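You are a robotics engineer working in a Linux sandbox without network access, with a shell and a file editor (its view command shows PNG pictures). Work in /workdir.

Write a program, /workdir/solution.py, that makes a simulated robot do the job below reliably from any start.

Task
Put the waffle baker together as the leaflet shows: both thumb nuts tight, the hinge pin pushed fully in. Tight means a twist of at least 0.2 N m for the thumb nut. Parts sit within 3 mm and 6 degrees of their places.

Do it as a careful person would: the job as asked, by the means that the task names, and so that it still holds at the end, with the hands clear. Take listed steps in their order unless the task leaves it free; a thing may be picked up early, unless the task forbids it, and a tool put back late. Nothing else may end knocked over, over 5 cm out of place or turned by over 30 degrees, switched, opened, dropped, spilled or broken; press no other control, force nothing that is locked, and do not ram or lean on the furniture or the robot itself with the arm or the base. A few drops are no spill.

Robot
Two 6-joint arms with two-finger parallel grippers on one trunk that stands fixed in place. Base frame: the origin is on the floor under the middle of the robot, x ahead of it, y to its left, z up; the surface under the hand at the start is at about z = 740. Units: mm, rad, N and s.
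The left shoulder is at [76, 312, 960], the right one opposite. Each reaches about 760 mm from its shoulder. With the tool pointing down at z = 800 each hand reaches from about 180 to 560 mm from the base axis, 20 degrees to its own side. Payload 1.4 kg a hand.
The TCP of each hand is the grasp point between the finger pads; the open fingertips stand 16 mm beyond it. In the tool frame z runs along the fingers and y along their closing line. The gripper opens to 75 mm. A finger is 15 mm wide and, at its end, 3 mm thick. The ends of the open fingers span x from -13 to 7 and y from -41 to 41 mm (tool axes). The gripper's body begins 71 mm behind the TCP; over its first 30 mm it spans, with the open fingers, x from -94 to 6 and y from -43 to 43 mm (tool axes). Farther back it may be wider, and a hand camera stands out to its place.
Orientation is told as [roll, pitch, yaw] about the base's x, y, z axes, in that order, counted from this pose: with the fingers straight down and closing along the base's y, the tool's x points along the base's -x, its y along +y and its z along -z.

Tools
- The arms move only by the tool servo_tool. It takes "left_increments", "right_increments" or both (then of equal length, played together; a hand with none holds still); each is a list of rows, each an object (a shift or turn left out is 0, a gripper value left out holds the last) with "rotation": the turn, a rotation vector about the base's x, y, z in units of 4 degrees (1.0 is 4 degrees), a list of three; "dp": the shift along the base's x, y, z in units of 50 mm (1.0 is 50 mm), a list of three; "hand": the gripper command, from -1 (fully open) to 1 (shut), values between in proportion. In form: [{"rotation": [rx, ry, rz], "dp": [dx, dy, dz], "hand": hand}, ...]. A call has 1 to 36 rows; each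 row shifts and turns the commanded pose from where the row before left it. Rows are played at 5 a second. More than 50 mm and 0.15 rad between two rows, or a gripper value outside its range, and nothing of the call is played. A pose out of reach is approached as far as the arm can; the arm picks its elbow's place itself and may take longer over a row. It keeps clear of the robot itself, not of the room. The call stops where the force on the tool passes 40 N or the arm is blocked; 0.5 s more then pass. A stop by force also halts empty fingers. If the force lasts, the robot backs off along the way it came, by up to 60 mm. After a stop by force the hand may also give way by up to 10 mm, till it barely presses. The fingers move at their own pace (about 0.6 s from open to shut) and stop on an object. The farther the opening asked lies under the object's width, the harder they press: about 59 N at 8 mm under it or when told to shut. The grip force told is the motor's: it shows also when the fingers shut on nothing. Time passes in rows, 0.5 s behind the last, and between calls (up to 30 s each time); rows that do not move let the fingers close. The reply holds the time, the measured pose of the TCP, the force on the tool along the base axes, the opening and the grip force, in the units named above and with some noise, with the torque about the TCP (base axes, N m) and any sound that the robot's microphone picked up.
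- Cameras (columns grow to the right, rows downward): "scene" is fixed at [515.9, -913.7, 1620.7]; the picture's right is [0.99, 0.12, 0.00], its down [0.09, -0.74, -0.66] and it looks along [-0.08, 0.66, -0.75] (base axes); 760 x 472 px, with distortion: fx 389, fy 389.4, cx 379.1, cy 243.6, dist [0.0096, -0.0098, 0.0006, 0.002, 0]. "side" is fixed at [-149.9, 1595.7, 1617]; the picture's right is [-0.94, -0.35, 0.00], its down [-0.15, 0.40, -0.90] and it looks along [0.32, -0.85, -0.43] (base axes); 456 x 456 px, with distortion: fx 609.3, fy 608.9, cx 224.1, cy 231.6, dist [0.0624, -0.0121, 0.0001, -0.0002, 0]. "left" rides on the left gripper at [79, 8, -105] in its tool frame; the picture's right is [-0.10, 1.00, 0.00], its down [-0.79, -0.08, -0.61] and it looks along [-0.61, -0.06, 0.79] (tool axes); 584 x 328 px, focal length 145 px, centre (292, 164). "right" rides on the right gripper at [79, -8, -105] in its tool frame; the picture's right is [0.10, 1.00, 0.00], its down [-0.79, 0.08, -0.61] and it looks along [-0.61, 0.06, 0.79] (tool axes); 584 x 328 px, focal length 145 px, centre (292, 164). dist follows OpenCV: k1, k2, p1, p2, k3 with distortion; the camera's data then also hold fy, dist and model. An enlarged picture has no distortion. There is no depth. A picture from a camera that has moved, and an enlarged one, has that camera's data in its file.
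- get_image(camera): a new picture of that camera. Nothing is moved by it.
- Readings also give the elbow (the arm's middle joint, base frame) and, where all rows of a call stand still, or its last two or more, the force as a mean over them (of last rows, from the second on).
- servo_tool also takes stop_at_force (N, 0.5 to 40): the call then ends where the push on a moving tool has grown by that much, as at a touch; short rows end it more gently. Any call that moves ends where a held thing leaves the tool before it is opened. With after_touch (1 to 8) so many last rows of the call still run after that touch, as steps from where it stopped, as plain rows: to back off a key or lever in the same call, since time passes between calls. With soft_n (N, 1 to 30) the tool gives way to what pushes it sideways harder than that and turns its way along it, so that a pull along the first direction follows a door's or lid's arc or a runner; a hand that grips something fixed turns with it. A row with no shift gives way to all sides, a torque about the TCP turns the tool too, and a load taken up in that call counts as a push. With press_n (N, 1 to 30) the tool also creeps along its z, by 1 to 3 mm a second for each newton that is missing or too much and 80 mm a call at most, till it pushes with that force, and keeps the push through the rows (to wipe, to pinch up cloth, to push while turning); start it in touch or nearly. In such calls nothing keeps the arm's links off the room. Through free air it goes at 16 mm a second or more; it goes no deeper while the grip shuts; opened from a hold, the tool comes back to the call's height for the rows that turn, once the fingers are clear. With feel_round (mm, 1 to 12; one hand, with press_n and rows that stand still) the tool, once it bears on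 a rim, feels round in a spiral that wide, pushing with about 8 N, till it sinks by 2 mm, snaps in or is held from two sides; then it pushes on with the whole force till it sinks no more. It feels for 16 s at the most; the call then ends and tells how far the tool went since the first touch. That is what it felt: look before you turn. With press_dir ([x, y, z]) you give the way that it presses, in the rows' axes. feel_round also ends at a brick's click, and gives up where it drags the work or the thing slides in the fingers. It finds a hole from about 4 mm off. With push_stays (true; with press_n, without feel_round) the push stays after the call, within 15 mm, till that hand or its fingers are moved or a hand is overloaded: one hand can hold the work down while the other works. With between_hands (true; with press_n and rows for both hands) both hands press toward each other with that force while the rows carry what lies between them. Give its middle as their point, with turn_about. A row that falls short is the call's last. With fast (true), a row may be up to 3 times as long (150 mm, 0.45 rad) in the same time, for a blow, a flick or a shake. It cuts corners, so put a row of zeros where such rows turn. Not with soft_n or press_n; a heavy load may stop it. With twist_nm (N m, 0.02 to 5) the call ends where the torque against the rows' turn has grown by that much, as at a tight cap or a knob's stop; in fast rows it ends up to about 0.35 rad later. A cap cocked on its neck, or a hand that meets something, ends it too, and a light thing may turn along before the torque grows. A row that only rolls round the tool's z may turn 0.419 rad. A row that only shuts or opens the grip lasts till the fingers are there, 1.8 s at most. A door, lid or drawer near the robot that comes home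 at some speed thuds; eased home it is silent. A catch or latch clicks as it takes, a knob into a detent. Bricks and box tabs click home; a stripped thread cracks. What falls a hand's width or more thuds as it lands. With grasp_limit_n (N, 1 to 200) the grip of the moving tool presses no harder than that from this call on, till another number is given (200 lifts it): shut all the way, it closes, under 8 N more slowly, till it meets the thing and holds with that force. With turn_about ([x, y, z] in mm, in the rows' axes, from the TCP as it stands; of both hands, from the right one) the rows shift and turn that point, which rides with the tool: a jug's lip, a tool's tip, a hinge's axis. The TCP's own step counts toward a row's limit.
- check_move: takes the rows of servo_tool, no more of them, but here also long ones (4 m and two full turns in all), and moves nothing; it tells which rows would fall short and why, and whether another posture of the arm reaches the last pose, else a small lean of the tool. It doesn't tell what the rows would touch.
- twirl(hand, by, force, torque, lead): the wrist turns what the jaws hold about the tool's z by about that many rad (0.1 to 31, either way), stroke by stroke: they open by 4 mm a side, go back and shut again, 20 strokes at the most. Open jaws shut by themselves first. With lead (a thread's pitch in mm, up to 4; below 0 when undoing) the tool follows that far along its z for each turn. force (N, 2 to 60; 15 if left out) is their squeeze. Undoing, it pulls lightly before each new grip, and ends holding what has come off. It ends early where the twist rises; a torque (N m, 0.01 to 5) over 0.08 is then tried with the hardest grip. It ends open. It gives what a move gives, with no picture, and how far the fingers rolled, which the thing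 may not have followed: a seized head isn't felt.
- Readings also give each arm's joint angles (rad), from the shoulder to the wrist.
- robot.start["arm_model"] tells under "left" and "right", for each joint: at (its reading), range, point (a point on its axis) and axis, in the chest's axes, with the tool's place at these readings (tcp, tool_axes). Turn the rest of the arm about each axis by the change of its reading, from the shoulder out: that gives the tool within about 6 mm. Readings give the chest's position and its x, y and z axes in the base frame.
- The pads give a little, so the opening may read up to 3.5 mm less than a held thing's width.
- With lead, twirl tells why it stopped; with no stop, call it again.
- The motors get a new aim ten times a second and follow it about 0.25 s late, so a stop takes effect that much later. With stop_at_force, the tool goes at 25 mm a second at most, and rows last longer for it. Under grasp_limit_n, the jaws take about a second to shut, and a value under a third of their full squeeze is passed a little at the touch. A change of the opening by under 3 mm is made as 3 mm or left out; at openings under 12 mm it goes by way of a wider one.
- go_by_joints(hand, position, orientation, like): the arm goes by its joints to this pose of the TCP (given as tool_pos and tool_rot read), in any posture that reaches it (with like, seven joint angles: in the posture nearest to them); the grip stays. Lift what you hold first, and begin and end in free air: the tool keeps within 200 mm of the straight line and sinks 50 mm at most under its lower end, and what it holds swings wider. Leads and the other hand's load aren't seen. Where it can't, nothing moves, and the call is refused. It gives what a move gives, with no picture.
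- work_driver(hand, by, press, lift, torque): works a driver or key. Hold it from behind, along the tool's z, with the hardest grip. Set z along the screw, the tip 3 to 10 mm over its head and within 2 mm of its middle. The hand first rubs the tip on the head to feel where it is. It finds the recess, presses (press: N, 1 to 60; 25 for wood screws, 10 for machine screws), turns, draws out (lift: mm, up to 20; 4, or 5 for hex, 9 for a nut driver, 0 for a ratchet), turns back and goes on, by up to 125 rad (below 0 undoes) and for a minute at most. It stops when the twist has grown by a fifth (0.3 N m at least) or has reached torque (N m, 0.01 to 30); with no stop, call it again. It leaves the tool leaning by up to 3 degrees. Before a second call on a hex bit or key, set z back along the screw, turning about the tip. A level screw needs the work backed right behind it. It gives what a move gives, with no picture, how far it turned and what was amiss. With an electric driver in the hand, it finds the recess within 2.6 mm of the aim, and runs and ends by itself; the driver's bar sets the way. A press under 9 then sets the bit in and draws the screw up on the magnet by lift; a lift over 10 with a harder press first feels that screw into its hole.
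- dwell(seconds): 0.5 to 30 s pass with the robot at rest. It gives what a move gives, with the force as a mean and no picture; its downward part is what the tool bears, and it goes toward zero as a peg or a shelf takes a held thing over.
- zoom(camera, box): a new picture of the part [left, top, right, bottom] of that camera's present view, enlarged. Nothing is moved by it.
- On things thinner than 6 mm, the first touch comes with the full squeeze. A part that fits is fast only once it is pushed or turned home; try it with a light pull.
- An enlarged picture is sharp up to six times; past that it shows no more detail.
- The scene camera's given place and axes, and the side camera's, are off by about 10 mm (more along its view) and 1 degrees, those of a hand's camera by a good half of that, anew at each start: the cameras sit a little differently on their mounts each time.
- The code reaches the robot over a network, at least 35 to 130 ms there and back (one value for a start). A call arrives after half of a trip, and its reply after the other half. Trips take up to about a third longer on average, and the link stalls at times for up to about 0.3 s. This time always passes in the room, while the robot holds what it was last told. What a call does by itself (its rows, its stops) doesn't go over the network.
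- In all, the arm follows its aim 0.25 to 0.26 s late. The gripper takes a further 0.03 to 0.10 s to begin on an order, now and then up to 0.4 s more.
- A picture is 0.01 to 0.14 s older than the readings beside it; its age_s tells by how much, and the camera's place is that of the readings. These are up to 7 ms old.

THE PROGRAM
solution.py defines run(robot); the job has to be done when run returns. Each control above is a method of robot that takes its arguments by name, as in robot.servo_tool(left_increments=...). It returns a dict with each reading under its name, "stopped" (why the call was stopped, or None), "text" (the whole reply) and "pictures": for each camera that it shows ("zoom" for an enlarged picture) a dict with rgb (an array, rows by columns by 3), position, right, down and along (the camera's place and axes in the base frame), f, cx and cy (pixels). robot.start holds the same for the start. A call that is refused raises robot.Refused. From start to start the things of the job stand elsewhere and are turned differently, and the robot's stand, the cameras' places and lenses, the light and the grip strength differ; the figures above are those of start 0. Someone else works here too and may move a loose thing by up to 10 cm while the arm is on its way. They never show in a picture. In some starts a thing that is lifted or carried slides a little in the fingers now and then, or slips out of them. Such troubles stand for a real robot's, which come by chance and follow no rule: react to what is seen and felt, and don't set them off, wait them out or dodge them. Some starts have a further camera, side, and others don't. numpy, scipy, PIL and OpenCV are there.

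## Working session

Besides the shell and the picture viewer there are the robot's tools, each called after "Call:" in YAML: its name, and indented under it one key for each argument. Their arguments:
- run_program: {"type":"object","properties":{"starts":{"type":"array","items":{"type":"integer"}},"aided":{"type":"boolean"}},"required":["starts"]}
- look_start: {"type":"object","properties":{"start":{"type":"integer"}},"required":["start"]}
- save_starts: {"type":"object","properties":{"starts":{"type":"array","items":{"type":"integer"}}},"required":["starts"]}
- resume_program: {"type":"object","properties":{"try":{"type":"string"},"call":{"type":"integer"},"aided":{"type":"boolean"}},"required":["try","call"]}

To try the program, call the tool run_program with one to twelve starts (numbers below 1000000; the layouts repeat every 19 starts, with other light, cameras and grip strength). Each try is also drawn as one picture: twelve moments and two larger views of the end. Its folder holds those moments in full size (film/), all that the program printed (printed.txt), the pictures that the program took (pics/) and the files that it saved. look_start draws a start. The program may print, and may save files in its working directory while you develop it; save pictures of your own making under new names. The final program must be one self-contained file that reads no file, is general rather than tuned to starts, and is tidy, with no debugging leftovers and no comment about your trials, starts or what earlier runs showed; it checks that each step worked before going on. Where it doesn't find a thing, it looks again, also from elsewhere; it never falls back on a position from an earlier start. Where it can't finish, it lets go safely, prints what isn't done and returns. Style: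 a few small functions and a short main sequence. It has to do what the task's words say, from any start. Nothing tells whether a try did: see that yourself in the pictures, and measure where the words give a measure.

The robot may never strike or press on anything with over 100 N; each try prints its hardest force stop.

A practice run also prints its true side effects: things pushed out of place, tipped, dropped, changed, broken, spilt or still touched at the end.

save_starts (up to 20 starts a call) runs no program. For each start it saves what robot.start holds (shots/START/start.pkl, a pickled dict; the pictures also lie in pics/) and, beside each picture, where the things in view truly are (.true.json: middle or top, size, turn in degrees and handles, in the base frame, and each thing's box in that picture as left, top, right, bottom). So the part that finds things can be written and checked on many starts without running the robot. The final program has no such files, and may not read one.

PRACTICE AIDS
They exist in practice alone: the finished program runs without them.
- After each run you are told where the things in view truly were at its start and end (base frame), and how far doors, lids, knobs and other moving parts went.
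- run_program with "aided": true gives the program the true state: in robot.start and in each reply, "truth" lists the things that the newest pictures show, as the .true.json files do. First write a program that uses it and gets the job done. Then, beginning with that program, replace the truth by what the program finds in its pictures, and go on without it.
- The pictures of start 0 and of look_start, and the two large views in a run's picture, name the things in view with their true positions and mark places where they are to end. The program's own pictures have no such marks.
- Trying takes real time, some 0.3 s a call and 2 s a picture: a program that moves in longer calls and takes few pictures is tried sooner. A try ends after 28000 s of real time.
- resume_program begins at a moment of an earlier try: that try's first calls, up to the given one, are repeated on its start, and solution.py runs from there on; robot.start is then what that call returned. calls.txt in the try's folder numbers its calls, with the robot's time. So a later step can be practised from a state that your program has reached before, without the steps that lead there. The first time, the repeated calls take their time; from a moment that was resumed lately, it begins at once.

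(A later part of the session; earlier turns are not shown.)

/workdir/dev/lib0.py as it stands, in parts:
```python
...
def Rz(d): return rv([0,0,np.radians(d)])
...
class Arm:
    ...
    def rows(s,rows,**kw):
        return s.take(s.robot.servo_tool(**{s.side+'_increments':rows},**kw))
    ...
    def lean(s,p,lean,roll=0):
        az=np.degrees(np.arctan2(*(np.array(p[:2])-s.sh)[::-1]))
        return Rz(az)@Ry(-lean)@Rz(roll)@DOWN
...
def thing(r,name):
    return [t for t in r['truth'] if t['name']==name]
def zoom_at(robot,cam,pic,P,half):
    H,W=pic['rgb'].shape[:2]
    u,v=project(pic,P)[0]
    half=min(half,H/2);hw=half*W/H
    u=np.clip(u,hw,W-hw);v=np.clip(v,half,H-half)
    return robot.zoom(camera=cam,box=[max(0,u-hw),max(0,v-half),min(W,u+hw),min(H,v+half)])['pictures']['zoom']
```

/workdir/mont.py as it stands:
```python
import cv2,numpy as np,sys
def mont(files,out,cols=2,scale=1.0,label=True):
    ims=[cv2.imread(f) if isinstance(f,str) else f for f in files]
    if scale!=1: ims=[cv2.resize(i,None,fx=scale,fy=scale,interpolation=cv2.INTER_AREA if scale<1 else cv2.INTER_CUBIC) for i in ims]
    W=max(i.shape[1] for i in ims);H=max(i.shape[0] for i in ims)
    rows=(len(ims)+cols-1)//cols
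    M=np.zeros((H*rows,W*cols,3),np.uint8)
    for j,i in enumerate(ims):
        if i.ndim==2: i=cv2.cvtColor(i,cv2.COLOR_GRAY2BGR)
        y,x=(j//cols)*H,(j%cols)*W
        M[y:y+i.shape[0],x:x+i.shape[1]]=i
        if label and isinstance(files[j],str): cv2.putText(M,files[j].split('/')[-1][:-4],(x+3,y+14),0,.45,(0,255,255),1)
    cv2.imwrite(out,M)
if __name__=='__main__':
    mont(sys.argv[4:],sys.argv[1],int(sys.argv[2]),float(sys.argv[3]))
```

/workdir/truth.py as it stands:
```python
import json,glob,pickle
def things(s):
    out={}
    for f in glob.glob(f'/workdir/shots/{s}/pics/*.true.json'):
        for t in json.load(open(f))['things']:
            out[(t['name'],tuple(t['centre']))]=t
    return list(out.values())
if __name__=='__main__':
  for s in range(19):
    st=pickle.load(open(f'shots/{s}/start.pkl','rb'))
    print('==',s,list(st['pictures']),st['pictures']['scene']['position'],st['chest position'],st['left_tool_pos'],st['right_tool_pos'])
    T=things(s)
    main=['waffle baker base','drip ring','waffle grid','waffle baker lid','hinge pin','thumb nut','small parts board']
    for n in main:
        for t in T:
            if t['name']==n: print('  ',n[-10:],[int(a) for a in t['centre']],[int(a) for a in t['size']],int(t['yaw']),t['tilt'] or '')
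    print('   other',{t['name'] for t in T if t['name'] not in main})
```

View /workdir/v/a.png

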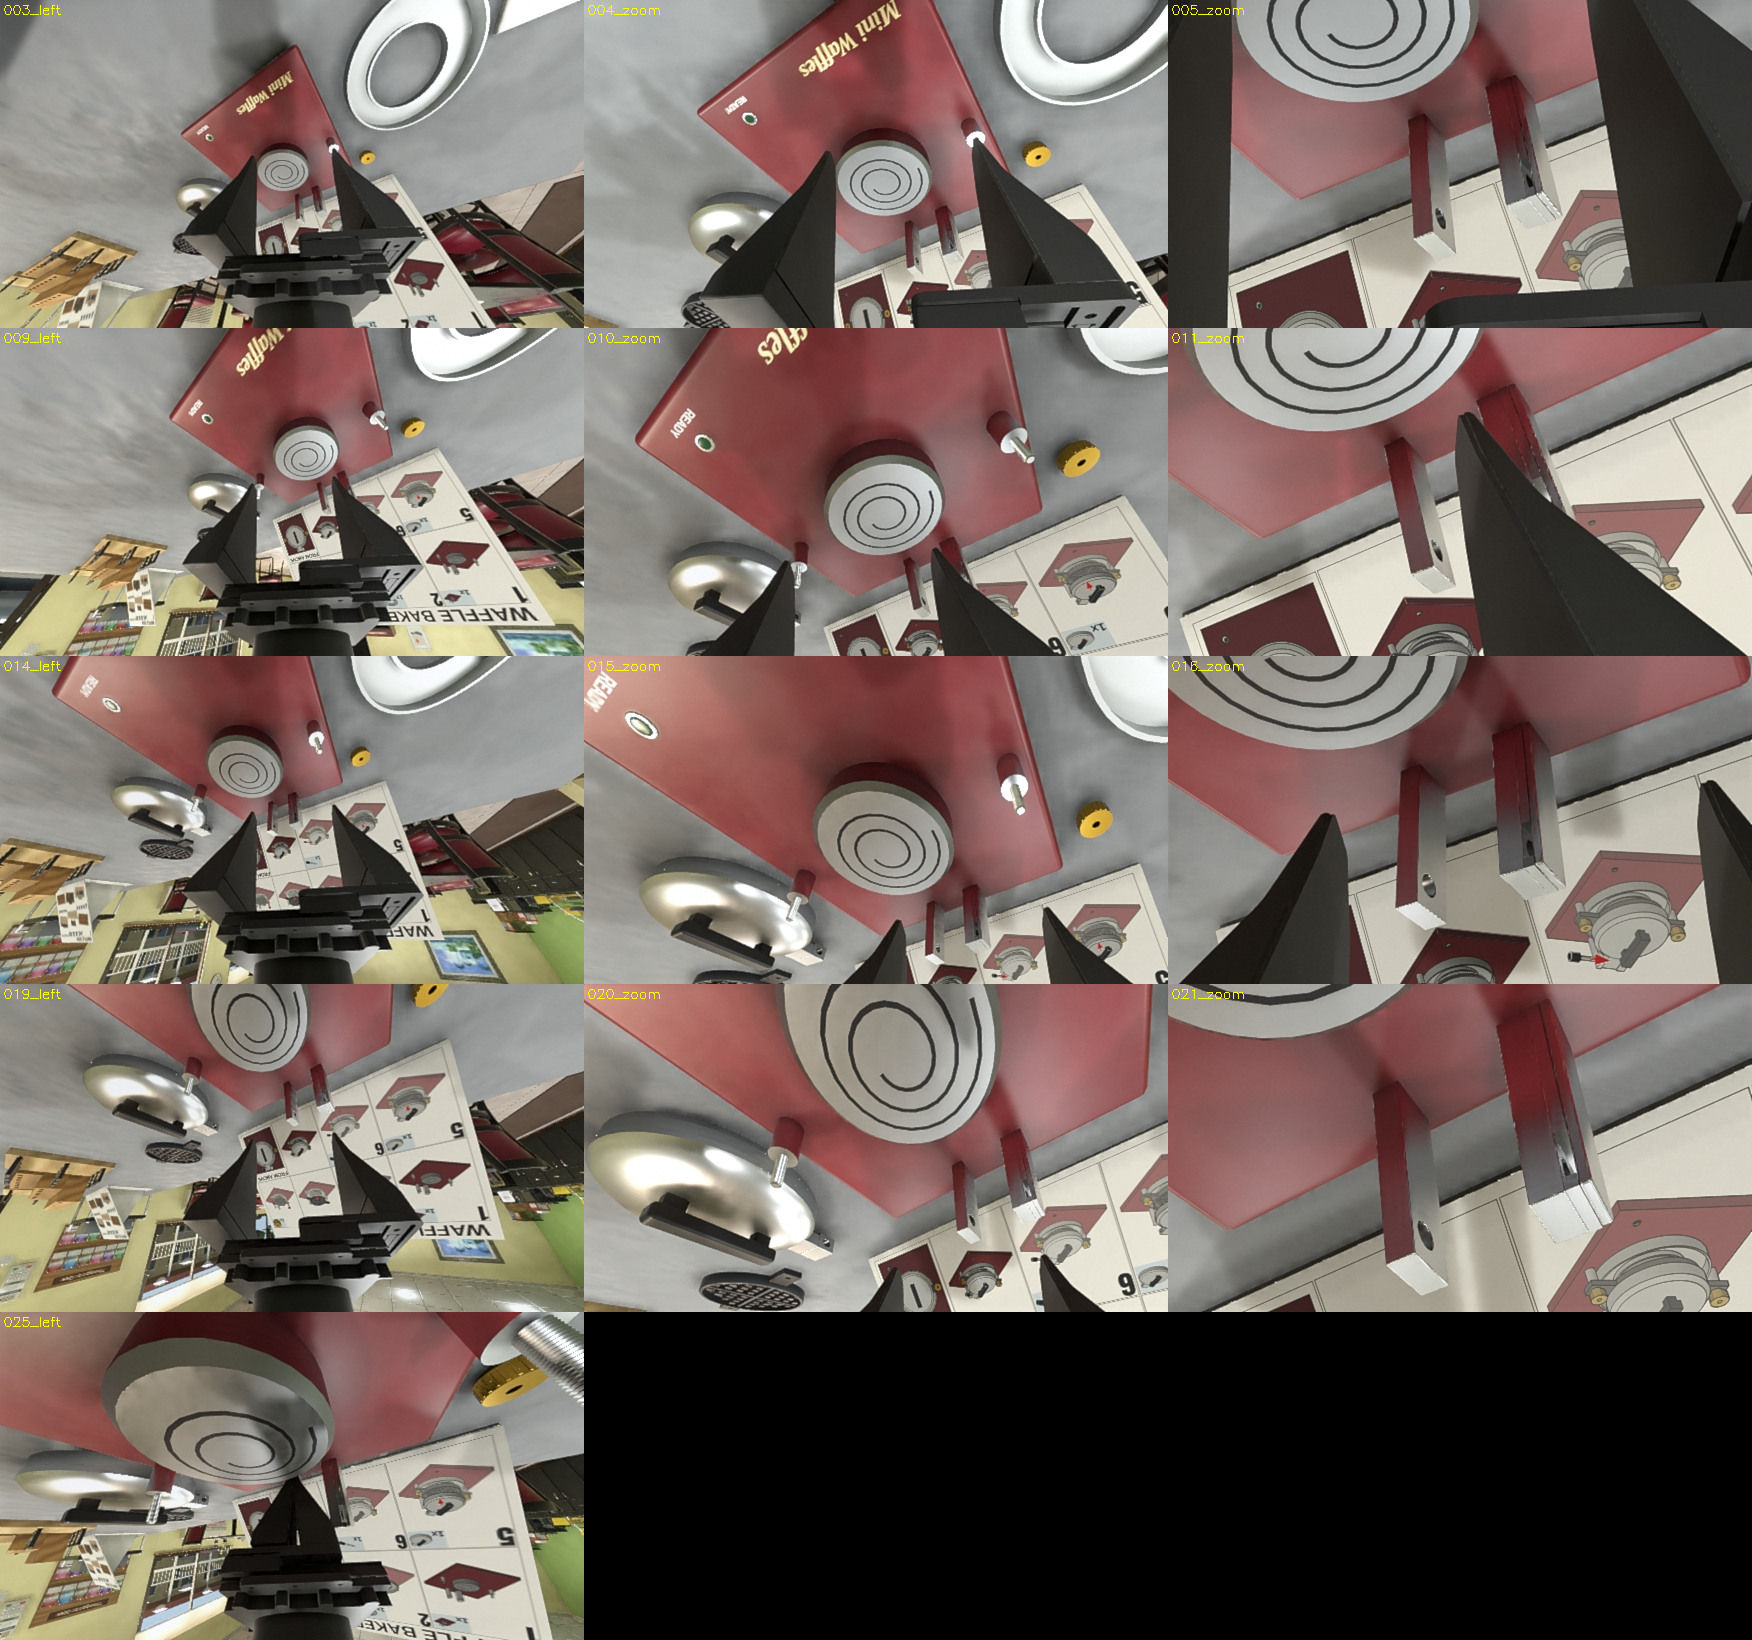

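```bash
cd /workdir
cat > dev/t1.py <<'E'
def run(robot):
    s=robot.start
    out=[]
    b=thing(s,'waffle baker base')[0];c=np.array(b['centre']);Rb=Rz(b['yaw']+90)
    pts=[('base',c,150),('posts',c+Rb@[115,0,10],55),('studL',c+Rb@[15,100,-10],40),('studR',c+Rb@[15,-100,-10],40)]
    for n,r in (('drip ring',95),('waffle grid',110),('waffle baker lid',95),('hinge pin',45),('thumb nut',30)):
        for t in thing(s,n)[:1]: pts.append((n,np.array(t['centre']),r))
    for cam in ('scene','side'):
        pic=s['pictures'][cam]
        for n,p,r in pts:
            if cam=='side' and n in('studL','studR','base'): continue
            half=max(r/((p-pic['position'])@pic['along'])*pic['f'],pic['rgb'].shape[0]/12)
            z=zoom_at(robot,cam,pic,p,half)
            out.append((cam,n,z))
    pickle.dump((s['truth'],out),open('views.pkl','wb'))
E
cat dev/lib0.py dev/t1.py > solution.py
```

```text
(no output)
```

Call:
run_program:
  starts: [1,2,11,12,15,10]
  aided: true

```text
start 1: the program ran to its end; ended at 1 s after 15 calls; force stops 0; side effects: none; picture: runs/006_start1/film.png
truly, at the start (base frame, mm): waffle baker base middle [562.0, 92.0, 784.0], turned -84.0 degrees; drip ring middle [468.0, 320.0, 750.0], turned -81.0 degrees; waffle grid middle [576.0, -355.0, 749.0], turned 23.0 degrees; waffle baker lid middle [521.0, -133.0, 770.0], turned 91.0 degrees; hinge pin middle [534.0, 486.0, 747.0], turned 115.0 degrees; thumb nut middle [451.0, 492.0, 757.0], turned -172.0 degrees; thumb nut middle [299.0, 570.0, 749.0], turned 100.0 degrees; small parts board middle [401.0, 502.0, 748.0], turned -86.0 degrees; letter l tile middle [493.0, -645.0, 775.0], turned -86.0 degrees; letter f tile middle [563.0, -639.0, 775.0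], turned -86.0 degrees; letter l tile middle [498.0, -701.0, 775.0], turned -86.0 degrees; letter h tile middle [567.0, -695.0, 775.0], turned -86.0 degrees
truly, at the end (base frame, mm): waffle baker base middle [562.0, 92.0, 784.0], turned -84.0 degrees; drip ring middle [468.0, 320.0, 750.0], turned -81.0 degrees; waffle grid middle [576.0, -355.0, 749.0], turned 23.0 degrees; waffle baker lid middle [521.0, -133.0, 770.0], turned 91.0 degrees; hinge pin middle [534.0, 486.0, 747.0], turned 115.0 degrees; thumb nut middle [451.0, 492.0, 757.0], turned -172.0 degrees; thumb nut middle [299.0, 570.0, 749.0], turned 100.0 degrees; small parts board middle [401.0, 502.0, 748.0], turned -86.0 degrees; letter l tile middle [493.0, -645.0, 775.0], turned -86.0 degrees; letter f tile middle [563.0, -639.0, 775.0], turned -86.0 degrees; letter l tile middle [498.0, -701.0, 775.0], turned -86.0 degrees; letter h tile middle [567.0, -695.0, 775.0], turned -86.0 degrees

start 2: the program ran to its end; ended at 2 s after 15 calls; force stops 0; side effects: none; picture: runs/006_start2/film.png
truly, at the start (base frame, mm): waffle baker base middle [501.0, 76.0, 784.0], turned -89.0 degrees; drip ring middle [471.0, 313.0, 750.0], turned -89.0 degrees; waffle grid middle [666.0, -379.0, 749.0], turned 93.0 degrees; waffle baker lid middle [547.0, -153.0, 770.0], turned -93.0 degrees; hinge pin middle [430.0, 504.0, 755.0], turned -82.0 degrees; thumb nut middle [199.0, 314.0, 749.0], turned -15.0 degrees; thumb nut middle [593.0, 228.0, 749.0], turned -3.0 degrees; small parts board middle [449.0, 503.0, 748.0], turned -98.0 degrees
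truly, at the end (base frame, mm): waffle baker base middle [501.0, 76.0, 784.0], turned -89.0 degrees; drip ring middle [471.0, 313.0, 750.0], turned -89.0 degrees; waffle grid middle [666.0, -379.0, 749.0], turned 93.0 degrees; waffle baker lid middle [547.0, -153.0, 770.0], turned -93.0 degrees; hinge pin middle [430.0, 504.0, 755.0], turned -82.0 degrees; thumb nut middle [199.0, 314.0, 749.0], turned -15.0 degrees; thumb nut middle [593.0, 228.0, 749.0], turned -3.0 degrees; small parts board middle [449.0, 503.0, 748.0], turned -98.0 degrees

start 11: the program ran to its end; ended at 1 s after 15 calls; force stops 0; side effects: none; picture: runs/006_start11/film.png
truly, at the start (base frame, mm): waffle baker base middle [503.0, 35.0, 784.0], turned -89.0 degrees; drip ring middle [421.0, 274.0, 750.0], turned -78.0 degrees; waffle grid middle [452.0, -448.0, 749.0], turned 72.0 degrees; waffle baker lid middle [486.0, -211.0, 770.0], turned -88.0 degrees; hinge pin middle [266.0, 541.0, 747.0], turned -42.0 degrees; thumb nut middle [363.0, 554.0, 757.0], turned -105.0 degrees; thumb nut middle [624.0, 502.0, 749.0], turned -80.0 degrees; small parts board middle [358.0, 488.0, 748.0], turned -84.0 degrees; letter l tile middle [443.0, -675.0, 775.0], turned -89.0 degrees; letter f tile middle [513.0, -674.0, 775.0], turned -89.0 degrees; letter l tile middle [443.0, -731.0, 775.0], turned -89.0 degrees; letter h tile middle [513.0, -730.0, 775.0], turned -89.0 degrees; letter a tile middle [583.0, -673.0, 775.0], turned -89.0 degrees; tile holder middle [513.0, -730.0, 749.0], turned -89.0 degrees; letter m tile middle [444.0, -787.0, 775.0], turned -89.0 degrees
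truly, at the end (base frame, mm): waffle baker base middle [503.0, 35.0, 784.0], turned -89.0 degrees; drip ring middle [421.0, 274.0, 750.0], turned -78.0 degrees; waffle grid middle [452.0, -448.0, 749.0], turned 72.0 degrees; waffle baker lid middle [486.0, -211.0, 770.0], turned -88.0 degrees; hinge pin middle [266.0, 541.0, 747.0], turned -42.0 degrees; thumb nut middle [363.0, 554.0, 757.0], turned -105.0 degrees; thumb nut middle [624.0, 502.0, 749.0], turned -80.0 degrees; small parts board middle [358.0, 488.0, 748.0], turned -84.0 degrees; letter l tile middle [443.0, -675.0, 775.0], turned -89.0 degrees; letter f tile middle [513.0, -674.0, 775.0], turned -89.0 degrees; letter l tile middle [443.0, -731.0, 775.0], turned -89.0 degrees; letter h tile middle [513.0, -730.0, 775.0], turned -89.0 degrees; letter a tile middle [583.0, -673.0, 775.0], turned -89.0 degrees; tile holder middle [513.0, -730.0, 749.0], turned -89.0 degrees; letter m tile middle [444.0, -787.0, 775.0], turned -89.0 degrees

start 12: the program ran to its end; ended at 2 s after 15 calls; force stops 0; side effects: none; picture: runs/006_start12/film.png
truly, at the start (base frame, mm): waffle baker base middle [517.0, 33.0, 784.0], turned -95.0 degrees; drip ring middle [555.0, 295.0, 750.0], turned -91.0 degrees; waffle grid middle [551.0, -504.0, 749.0], turned 137.0 degrees; waffle baker lid middle [570.0, -242.0, 770.0], turned -72.0 degrees; hinge pin middle [587.0, 604.0, 748.0], turned -82.0 degrees; thumb nut middle [338.0, 482.0, 749.0], turned -119.0 degrees; thumb nut middle [317.0, 212.0, 749.0], turned -132.0 degrees; small parts board middle [547.0, 515.0, 748.0], turned -96.0 degrees
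truly, at the end (base frame, mm): waffle baker base middle [517.0, 33.0, 784.0], turned -95.0 degrees; drip ring middle [555.0, 295.0, 750.0], turned -91.0 degrees; waffle grid middle [551.0, -504.0, 749.0], turned 137.0 degrees; waffle baker lid middle [570.0, -242.0, 770.0], turned -72.0 degrees; hinge pin middle [587.0, 604.0, 748.0], turned -82.0 degrees; thumb nut middle [338.0, 482.0, 749.0], turned -119.0 degrees; thumb nut middle [317.0, 212.0, 749.0], turned -132.0 degrees; small parts board middle [547.0, 515.0, 748.0], turned -96.0 degrees

start 15: the program ran to its end; ended at 1 s after 15 calls; force stops 0; side effects: none; picture: runs/006_start15/film.png
truly, at the start (base frame, mm): waffle baker base middle [590.0, -26.0, 784.0], turned -87.0 degrees; drip ring middle [534.0, 213.0, 750.0], turned -92.0 degrees; waffle grid middle [427.0, -489.0, 749.0], turned -126.0 degrees; waffle baker lid middle [562.0, -266.0, 770.0], turned -93.0 degrees; hinge pin middle [539.0, 346.0, 747.0], turned -137.0 degrees; thumb nut middle [651.0, 504.0, 749.0], turned -135.0 degrees; thumb nut middle [410.0, 33.0, 749.0], turned 138.0 degrees; small parts board middle [451.0, 403.0, 748.0], turned -91.0 degrees; letter l tile middle [458.0, -747.0, 775.0], turned -92.0 degrees; letter l tile middle [457.0, -803.0, 775.0], turned -92.0 degrees; letter f tile middle [528.0, -749.0, 775.0], turned -92.0 degrees
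truly, at the end (base frame, mm): waffle baker base middle [590.0, -26.0, 784.0], turned -87.0 degrees; drip ring middle [534.0, 213.0, 750.0], turned -92.0 degrees; waffle grid middle [427.0, -489.0, 749.0], turned -126.0 degrees; waffle baker lid middle [562.0, -266.0, 770.0], turned -93.0 degrees; hinge pin middle [539.0, 346.0, 747.0], turned -137.0 degrees; thumb nut middle [651.0, 504.0, 749.0], turned -135.0 degrees; thumb nut middle [410.0, 33.0, 749.0], turned 138.0 degrees; small parts board middle [451.0, 403.0, 748.0], turned -91.0 degrees; letter l tile middle [458.0, -747.0, 775.0], turned -92.0 degrees; letter l tile middle [457.0, -803.0, 775.0], turned -92.0 degrees; letter f tile middle [528.0, -749.0, 775.0], turned -92.0 degrees

start 10: the program ran to its end; ended at 2 s after 15 calls; force stops 0; side effects: none; picture: runs/006_start10/film.png
truly, at the start (base frame, mm): waffle baker base middle [490.0, -80.0, 784.0], turned -94.0 degrees; drip ring middle [492.0, 148.0, 750.0], turned -96.0 degrees; waffle grid middle [384.0, -556.0, 749.0], turned -29.0 degrees; waffle baker lid middle [461.0, -330.0, 770.0], turned -79.0 degrees; hinge pin middle [401.0, 420.0, 753.0], turned 11.0 degrees; thumb nut middle [289.0, 97.0, 749.0], turned 177.0 degrees; thumb nut middle [644.0, 124.0, 749.0], turned -162.0 degrees; small parts board middle [432.0, 360.0, 748.0], turned -106.0 degrees
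truly, at the end (base frame, mm): waffle baker base middle [490.0, -80.0, 784.0], turned -94.0 degrees; drip ring middle [492.0, 148.0, 750.0], turned -96.0 degrees; waffle grid middle [384.0, -556.0, 749.0], turned -29.0 degrees; waffle baker lid middle [461.0, -330.0, 770.0], turned -79.0 degrees; hinge pin middle [401.0, 420.0, 753.0], turned 11.0 degrees; thumb nut middle [289.0, 97.0, 749.0], turned 177.0 degrees; thumb nut middle [644.0, 124.0, 749.0], turned -162.0 degrees; small parts board middle [432.0, 360.0, 748.0], turned -106.0 degrees
```

```bash
cd /workdir; cat > dev/views.py <<'E'
import pickle,cv2,numpy as np,sys
sys.path.insert(0,'/workdir')
from mont import mont
V={s:pickle.load(open(f'/workdir/runs/006_start{s}/views.pkl','rb')) for s in (1,2,11,12,15,10)}
def get(name,cam='scene'): return [(s,z) for s in V for c,n,z in V[s][1] if c==cam and n==name]
if __name__=='__main__':
    n=sys.argv[1];cam=sys.argv[2]
    ims=[z['rgb'][:,:,::-1] for s,z in get(n,cam)]
    if cam=='scene': ims=[i[:,130:630] for i in ims]
    mont(ims,sys.argv[3],3)
E
python3 dev/views.py posts scene v/a.png; python3 dev/views.py "waffle baker lid" scene v/b.png;python3 dev/views.py "waffle grid" scene v/c.png
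```

```text
(no output)
```

View /workdir/v/a.png

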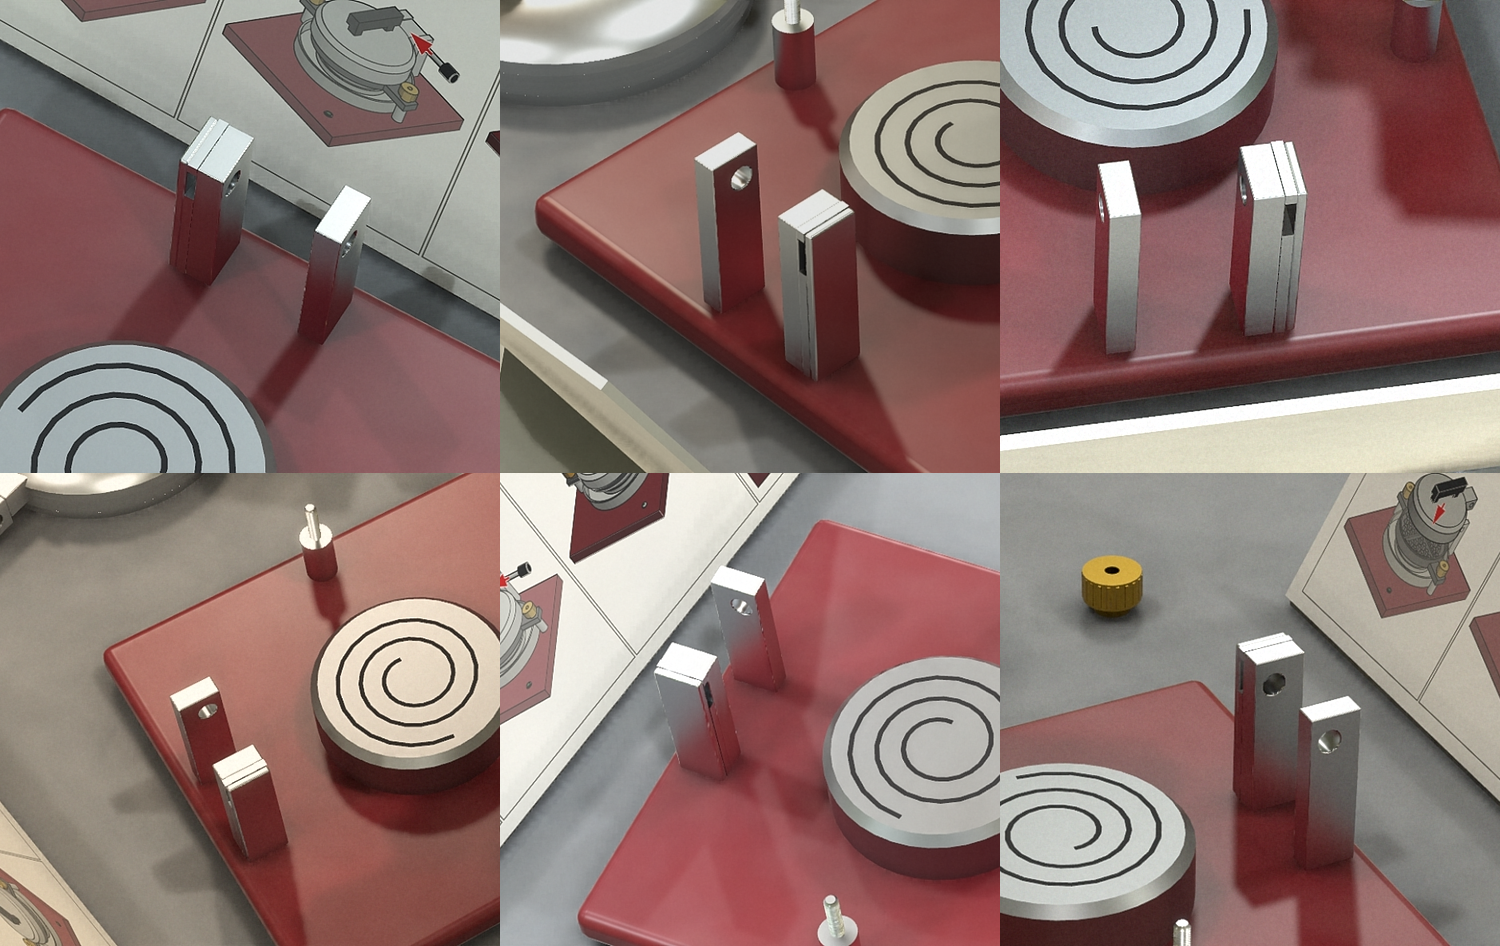

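View /workdir/v/b.png

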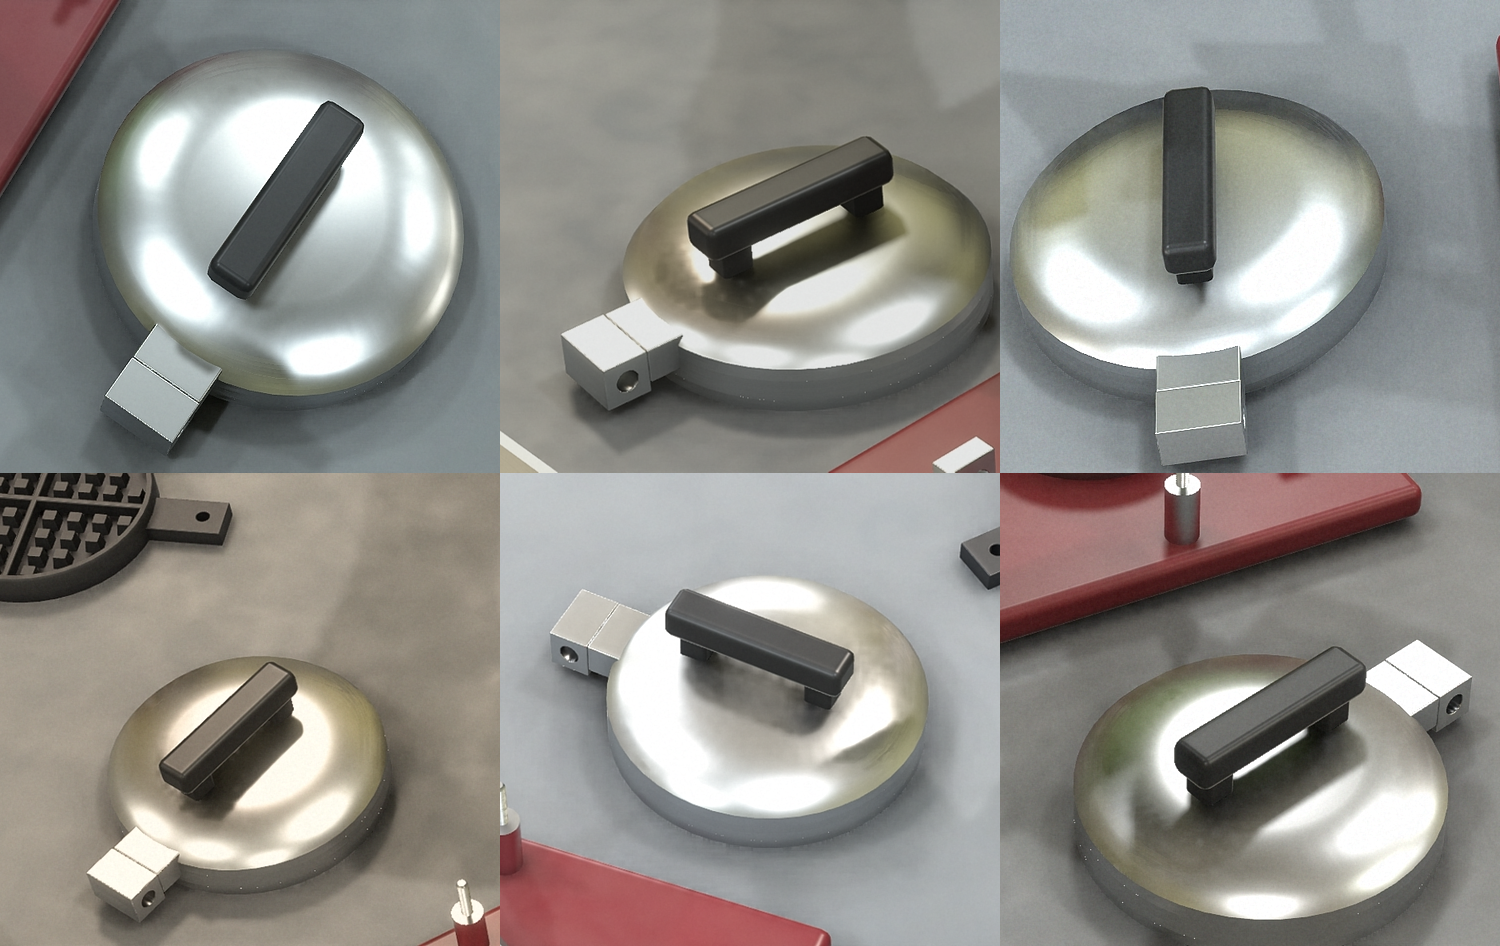

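View /workdir/v/c.png

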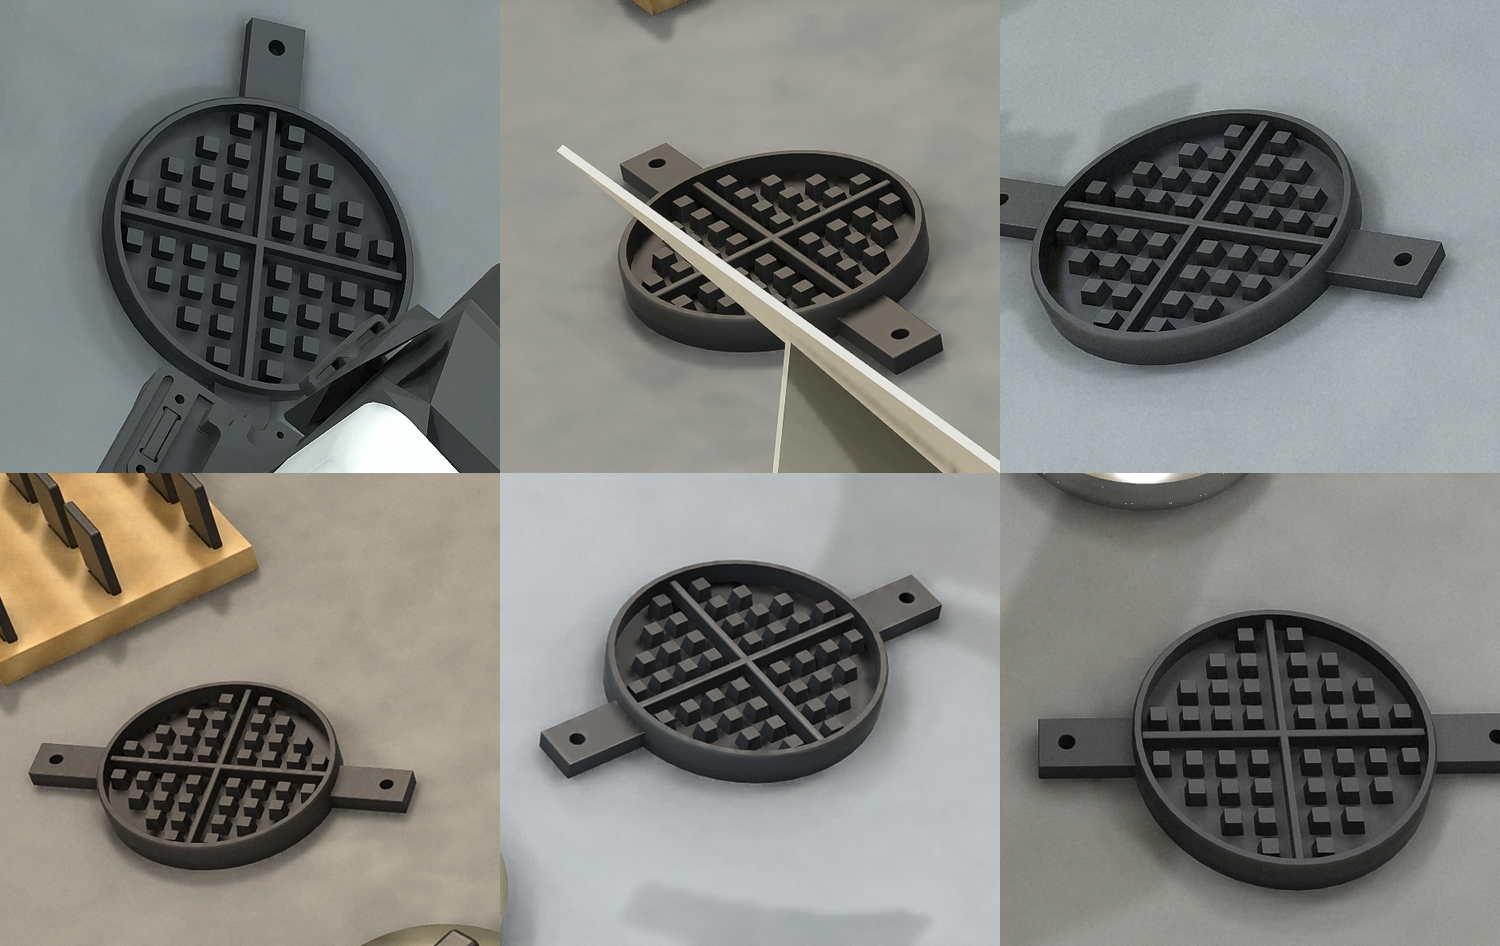

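```bash
cd /workdir; cat > dev/edge0.py <<'E'
import numpy as np, cv2
from scipy.spatial.transform import Rotation as Ro
def rv(v): return Ro.from_rotvec(v).as_matrix()
def unit(v): return v/np.maximum(np.linalg.norm(v,axis=-1,keepdims=True),1e-9)
def frame(R=np.eye(3),p=(0,0,0)):
    T=np.eye(4);T[:3,:3]=R;T[:3,3]=p;return T
def apply(T,P): return np.asarray(P,float)@T[:3,:3].T+T[:3,3]
inv=np.linalg.inv
def camT(pic):
    U,_,Vt=np.linalg.svd(np.c_[pic['right'],pic['down'],pic['along']])
    return frame(U@Vt,pic['position'])
class Shape:
    def __init__(s): s.rows=[];s.boxes=[];s.cyls=[];s.tags=[]
    def add(s,P,T,r,tag):
        for q in ((r,-r) if r else (0,)):
            s.rows.append(np.c_[P,unit(np.broadcast_to(T,P.shape)),np.full(len(P),q)]);s.tags+=[tag]*len(P)
    def line(s,a,b,n,r=0,tag=''):
        a=np.array(a,float);b=np.array(b,float)
        s.add(a+np.outer((np.arange(n)+.5)/n*.9+.05,b-a),b-a,r,tag)
    def circle(s,c,rad,n,axis=2,r=0,tag=''):
        a=(np.arange(n)+.5)*2*np.pi/n;u,v=np.eye(3)[(axis+1)%3],np.eye(3)[(axis+2)%3]
        s.add(np.array(c)+rad*(np.outer(np.cos(a),u)+np.outer(np.sin(a),v)),np.outer(-np.sin(a),u)+np.outer(np.cos(a),v),r,tag)
    def box(s,lo,hi,n=(6,6,6),r=0,tag=''):
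        lo=np.array(lo,float);hi=np.array(hi,float);s.boxes.append((lo+.3*r,hi-.3*r))
        e=np.array([lo+r,hi-r])
        for k in range(3):
            for i in (0,1):
                for j in (0,1):
                    a=e[0].copy();a[(k+1)%3]=e[i,(k+1)%3];a[(k+2)%3]=e[j,(k+2)%3];b=a.copy();b[k]=e[1,k]
                    if n[k]: s.line(a,b,n[k],r,tag)
    def rod(s,c,rad,a,b,n=5,ends=(0,0),axis=2,bore=0,tag=''):
        p=np.array(c,float);q=p.copy();p[axis]=a;q[axis]=b
        s.cyls.append((p,rad,a,b,axis,bore))
        if n: s.line(p,q,n,rad,tag)
        for e,m in zip((p,q),ends):
            if m:
                s.circle(e,rad,m,axis,tag=tag)
                if bore: s.circle(e,bore,m,axis,tag=tag)
    def done(s): s.E=np.vstack(s.rows);return s
    def outline(s,eye):
        P,T,r=s.E[:,:3],s.E[:,3:6],s.E[:,6:]
        return P+r*unit(np.cross(T,P-eye)),T
    def hides(s,P,eye,m=.35):
        D=eye-P;D[np.abs(D)<1e-9]=1e-9;out=np.zeros(len(P),bool)
        for lo,hi in s.boxes:
            a,b=(lo+m-P)/D,(hi-m-P)/D
            out|=np.maximum(np.minimum(a,b).max(1),0)<np.minimum(np.maximum(a,b).min(1),1)
        for c,rad,z0,z1,k,bore in s.cyls:
            a,b=(z0+m-P[:,k])/D[:,k],(z1-m-P[:,k])/D[:,k]
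            t0,t1=np.maximum(np.minimum(a,b),0),np.minimum(np.maximum(a,b),1)
            o,d=np.delete(P-c,k,1),np.delete(D,k,1);dd=(d*d).sum(1);tm=-(o*d).sum(1)/dd;h2=(o*o).sum(1)-tm*tm*dd
            w=np.sqrt(np.maximum((rad-m)**2-h2,0)/dd);t0,t1=np.maximum(t0,tm-w),np.minimum(t1,tm+w)
            hit=t0<t1
            if bore:
                w=np.sqrt(np.maximum((bore+m)**2-h2,0)/dd);hit&=(t0<tm-w)|(t1>tm+w)
            out|=hit
        return out
def proj(pic,Pc):
    return Pc[:,:2]/np.maximum(Pc[:,2:],1e-3)*pic['f']+[pic['cx'],pic['cy']]
def profile(img,uv,nrm,R,step=.5,wide=1.5):
    s=np.arange(-R-1,R+1+1e-6,step)
    acc=0
    for t in (-wide,0,wide):
        X=uv[:,None,:]+s[None,:,None]*nrm[:,None,:]+t*np.c_[-nrm[:,1],nrm[:,0]][:,None,:]-.5
        acc=acc+cv2.remap(img,X[...,0].astype('f4'),X[...,1].astype('f4'),cv2.INTER_LINEAR,borderMode=cv2.BORDER_REPLICATE)/3
    g=np.linalg.norm(acc[:,2:]-acc[:,:-2],axis=2)/(2*step)
    return s[1:-1],g
def find(img,uv,nrm,R,thr=2.5):
    s,g=profile(img,uv,nrm,R)
    pk=(g[:,1:-1]>g[:,:-2])&(g[:,1:-1]>=g[:,2:])&(g[:,1:-1]>thr)
    sc=np.where(pk,np.sqrt(g[:,1:-1])*np.exp(-.5*(s[1:-1]/(.6*R))**2),0)
    i=sc.argmax(1)+1;k=np.arange(len(i))
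    a,b,c=g[k,i-1],g[k,i],g[k,i+1]
    return s[i]+.5*.5*(a-c)/np.minimum(a-2*b+c,-1e-6),sc.max(1)>0
def samples(shape,pic,Tco):
    eye=inv(Tco)[:3,3];P,T=shape.outline(eye)
    Pc=apply(Tco,P);uv=proj(pic,Pc);t=unit(proj(pic,apply(Tco,P+.1*T))-uv)
    H,W=pic['rgb'].shape[:2]
    vis=~shape.hides(P,eye)&(uv[:,0]>3)&(uv[:,0]<W-3)&(uv[:,1]>3)&(uv[:,1]<H-3)&(Pc[:,2]>10)
    return uv,np.c_[-t[:,1],t[:,0]],vis
def draw(shape,pic,Tco,k=1,img=None):
    uv,n,vis=samples(shape,pic,Tco)
    im=np.ascontiguousarray(pic['rgb'][:,:,::-1]) if img is None else img
    if k!=1 and img is None: im=cv2.resize(im,None,fx=k,fy=k,interpolation=cv2.INTER_CUBIC)
    for p in uv[vis]: cv2.circle(im,tuple(np.round((p*k-.5)*16).astype(int)),14,(0,255,0),-1,cv2.LINE_AA,4)
    return im
E
cat > dev/pick.py <<'E'
import sys;sys.path.insert(0,'/workdir/dev')
from edge0 import *
from views import *
from scipy.optimize import least_squares
np.set_printoptions(precision=2,suppress=True,linewidth=170)
def solve(name,truth,par,picks):
    views=get(name);keys=list(par)
    def T(i,x):
        s,z=views[i];t=[a for a in V[s][0] if a['name']==truth][0]
        return inv(camT(z))@frame(rv([0,0,np.radians(t['yaw']+90+x[2])]),[t['centre'][0]+x[0],t['centre'][1]+x[1],740])
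    def res(x):
        p=dict(zip(keys,x));r=[]
        for i,L in picks.items():
            Tc=T(i,x[len(keys)+3*i:][:3])
            for e,(u,v) in L:
                r+=list(proj(views[i][1],apply(Tc,[eval(e,{},p)]))[0]-[u-500*(i%3)+130,v-473*(i//3)])
        return np.r_[r,(x[:len(keys)]-list(par.values()))*.02,x[len(keys):]*.001]
    o=least_squares(res,np.r_[list(par.values()),np.zeros(18)],loss='soft_l1')
    print({k:round(v,1) for k,v in zip(keys,o.x.tolist())},np.abs(o.fun).max());X=o.x[len(keys):].reshape(-1,3);print(X)
    pickle.dump([T(i,X[i]) for i in range(6)],open(f'/workdir/dev/init_{name}.pkl','wb'))
solve('posts','waffle baker base',dict(x0=85,x1=107,a=16,b=26,zp=16,zh=78,zs=45,zt=70,sy=100,zheat=45,xb=115,xf=-153),{
0:[('x1,-a,89',(348,186)),('x1,-b,89',(370,198)),('x0,-b,89',(351,234)),('x0,-a,89',(329,222)),('x0,-a,zp',(298,331)),('x0,-b,zp',(320,343)),('(x0+x1)/2,-b,zh',(351,247)),('x1,a,89',(253,137)),('x0,a,89',(233,172)),('x0,a,zp',(208,286)),('xb-2,116,zp',(5,108))],
1:[('x1,-b,89',(695,157)),('x1,-a,89',(714,168)),('x0,-a,89',(757,143)),('x0,-b,89',(738,133)),('x1,-a,zp',(723,314)),('x0,-a,zp',(765,289)),('(x0+x1)/2,-a,zh',(741,178)),('x1,a,89',(779,215)),('x0,a,89',(822,189)),('0,-sy,zs',(793,21)),('0,-sy,zp',(796,78)),('xb-2,-116,zp',(540,200))],
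2:[('x1,-b,89',(1109,218)),('x1,-a,89',(1141,215)),('x0,-a,89',(1128,160)),('x0,-b,89',(1097,164)),('x1,-b,zp',(1107,353)),('x1,-a,zp',(1136,350)),('x1,a,89',(1252,201)),('x0,a,89',(1239,147)),('x1,a,zp',(1245,337)),('0,0,zheat',(1130,22))],
3:[('x1,-b,89',(170,693)),('x1,-a,89',(178,708)),('x0,-a,89',(216,692)),('x0,-b,89',(208,677)),('x1,a,89',(213,760)),('x0,a,89',(250,744)),('0,-sy,zs',(316,537)),('0,-sy,zt',(311,507)),('0,-sy,zp',(322,568)),('0,0,zheat',(413,677)),('xb-2,-116,zp',(107,653))],
4:[('x1,-b,89',(722,566)),('x1,-a,89',(711,585)),('x0,-a,89',(754,593)),('x0,-b,89',(765,574)),('(x0+x1)/2,-a,zh',(741,606)),('x0,-a,zp',(776,691)),('x1,a,89',(673,643)),('x0,a,89',(717,651)),('0,sy,zt',(831,900)),('0,sy,zs',(837,932)),('0,0,zheat',(942,746)),('xb-2,-116,zp',(823,522)),('xb-2,116,zp',(582,912))],
5:[('x1,-b,89',(1360,709)),('x1,-a,89',(1346,696)),('x0,-a,89',(1299,708)),('x0,-b,89',(1312,722)),('(x0+x1)/2,-b,zh',(1329,741)),('x0,-b,zp',(1307,873)),('x1,-b,zp',(1353,858)),('x1,a,89',(1303,653)),('x0,a,89',(1256,666)),('0,-sy,zt',(1183,923)),('0,0,zheat',(1062,831)),('xb-2,116,zp',(1198,683))]})
solve('waffle baker lid','waffle baker lid',dict(x0=85,x1=107,w=15,z1=25,z0=3,zh=14,h0=-42,h1=42,hw=8),{
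0:[('x0,w,z1',(135,359)),('x0,-w,z1',(198,400)),('x1,w,z1',(104,400)),('x1,-w,z1',(168,442)),('x1,-w,z0',(169,455)),('(h0+h1)/2,0,61',(287,195)),('h0,0,61',(347,113)),('h1,0,61',(230,279))],
1:[('x0,w,z1',(645,351)),('x0,-w,z1',(604,314)),('x1,w,z1',(603,373)),('x1,-w,z1',(560,335)),('x1,w,z0',(608,410)),('x0,w,z0',(650,388)),('(x0+x1)/2,w,zh',(627,381)),('h0,0,61',(876,146)),('h1,0,61',(703,219))],
2:[('x0,w,z1',(1241,380)),('x0,-w,z1',(1157,391)),('x1,w,z1',(1243,426)),('x1,-w,z1',(1156,434)),('x1,w,z0',(1245,456)),('x1,-w,z0',(1158,465)),('h0,0,61',(1189,91)),('h1,0,61',(1189,247))],
3:[('x0,w,z1',(156,873)),('x0,-w,z1',(113,848)),('x1,w,z1',(129,898)),('x1,-w,z1',(86,873)),('x1,w,z0',(136,921)),('(x0+x1)/2,w,zh',(148,899)),('h0,0,61',(283,669)),('h1,0,61',(173,769))],
4:[('x0,w,z1',(587,646)),('x0,-w,z1',(620,599)),('x1,w,z1',(549,636)),('x1,-w,z1',(583,589)),('x1,w,z0',(552,664)),('(x0+x1)/2,w,zh',(569,654)),('h0,0,61',(845,661)),('h1,0,61',(676,599))],
5:[('x0,-w,z1',(1438,698)),('x0,w,z1',(1384,660)),('x1,-w,z1',(1472,677)),('x1,w,z1',(1418,640)),('x1,-w,z0',(1467,714)),('(x0+x1)/2,-w,zh',(1454,705)),('h0,0,61',(1190,750)),('h1,0,61',(1350,655))]})
solve('waffle grid','waffle grid',dict(hy=100,w=15,ze=10,z0=0),{
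0:[('0,0,18',(261,243)),('0,hy,ze',(277,47)),('-w,113,ze',(249,18)),('w,113,ze',(306,28))],
1:[('0,0,18',(776,241)),('0,-hy,ze',(657,163)),('0,hy,ze',(900,334)),('w,113,ze',(943,335)),('-w,113,ze',(895,360)),('-w,113,z0',(896,374))],
2:[('0,0,18',(1200,224)),('0,hy,ze',(1403,259)),('-w,113,ze',(1442,241)),('w,113,ze',(1422,285)),('w,113,z0',(1420,298))],
3:[('0,0,18',(221,766)),('0,hy,ze',(56,759)),('0,-hy,ze',(386,784))],
4:[('0,0,18',(746,661)),('0,hy,ze',(577,739)),('0,-hy,ze',(906,598))],
5:[('0,0,18',(1283,735)),('0,hy,ze',(1067,742)),('0,-hy,ze',(1498,736)),('w,113,ze',(1038,719)),('-w,113,ze',(1038,765)),('-w,113,z0',(1039,779))]})
E
python3 dev/pick.py
```

```text
{'x0': 88.6, 'x1': 107.9, 'a': 17.2, 'b': 26.4, 'zp': 21.2, 'zh': 77.8, 'zs': 46.0, 'zt': 71.2, 'sy': 100.8, 'zheat': 51.4, 'xb': 115.1, 'xf': -153.0} 17.468948192834603
[[ 21.3   -4.19  -0.93]
 [ 17.71  13.94  -0.34]
 [ 19.39 -20.26   0.08]
 [ 42.28  18.36   0.16]
 [ 36.14 -14.57   0.48]
 [ 14.69 -37.34  -0.8 ]]
{'x0': 83.3, 'x1': 103.1, 'w': 15.3, 'z1': 24.8, 'z0': 5.6, 'zh': 14.9, 'h0': -38.3, 'h1': 43.8, 'hw': 8.0} 137.2138058207513
[[ 14.34  -3.89  15.58]
 [-13.1   17.19  -1.68]
 [-14.39 -20.46  -1.37]
 [ 17.47  24.06  -0.51]
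 [  5.26 -19.65  -0.46]
 [-12.41 -28.62  -0.77]]
{'hy': 99.2, 'w': 11.9, 'ze': 12.5, 'z0': 1.1} 453.9235333764792
[[ 190.45  100.52   10.33]
 [  82.08  164.7   -65.35]
 [  -3.61  -21.19 -180.02]
 [  37.42   39.75    0.72]
 [  11.41  -21.71   -0.37]
 [   2.86  -22.07   -0.84]]
```

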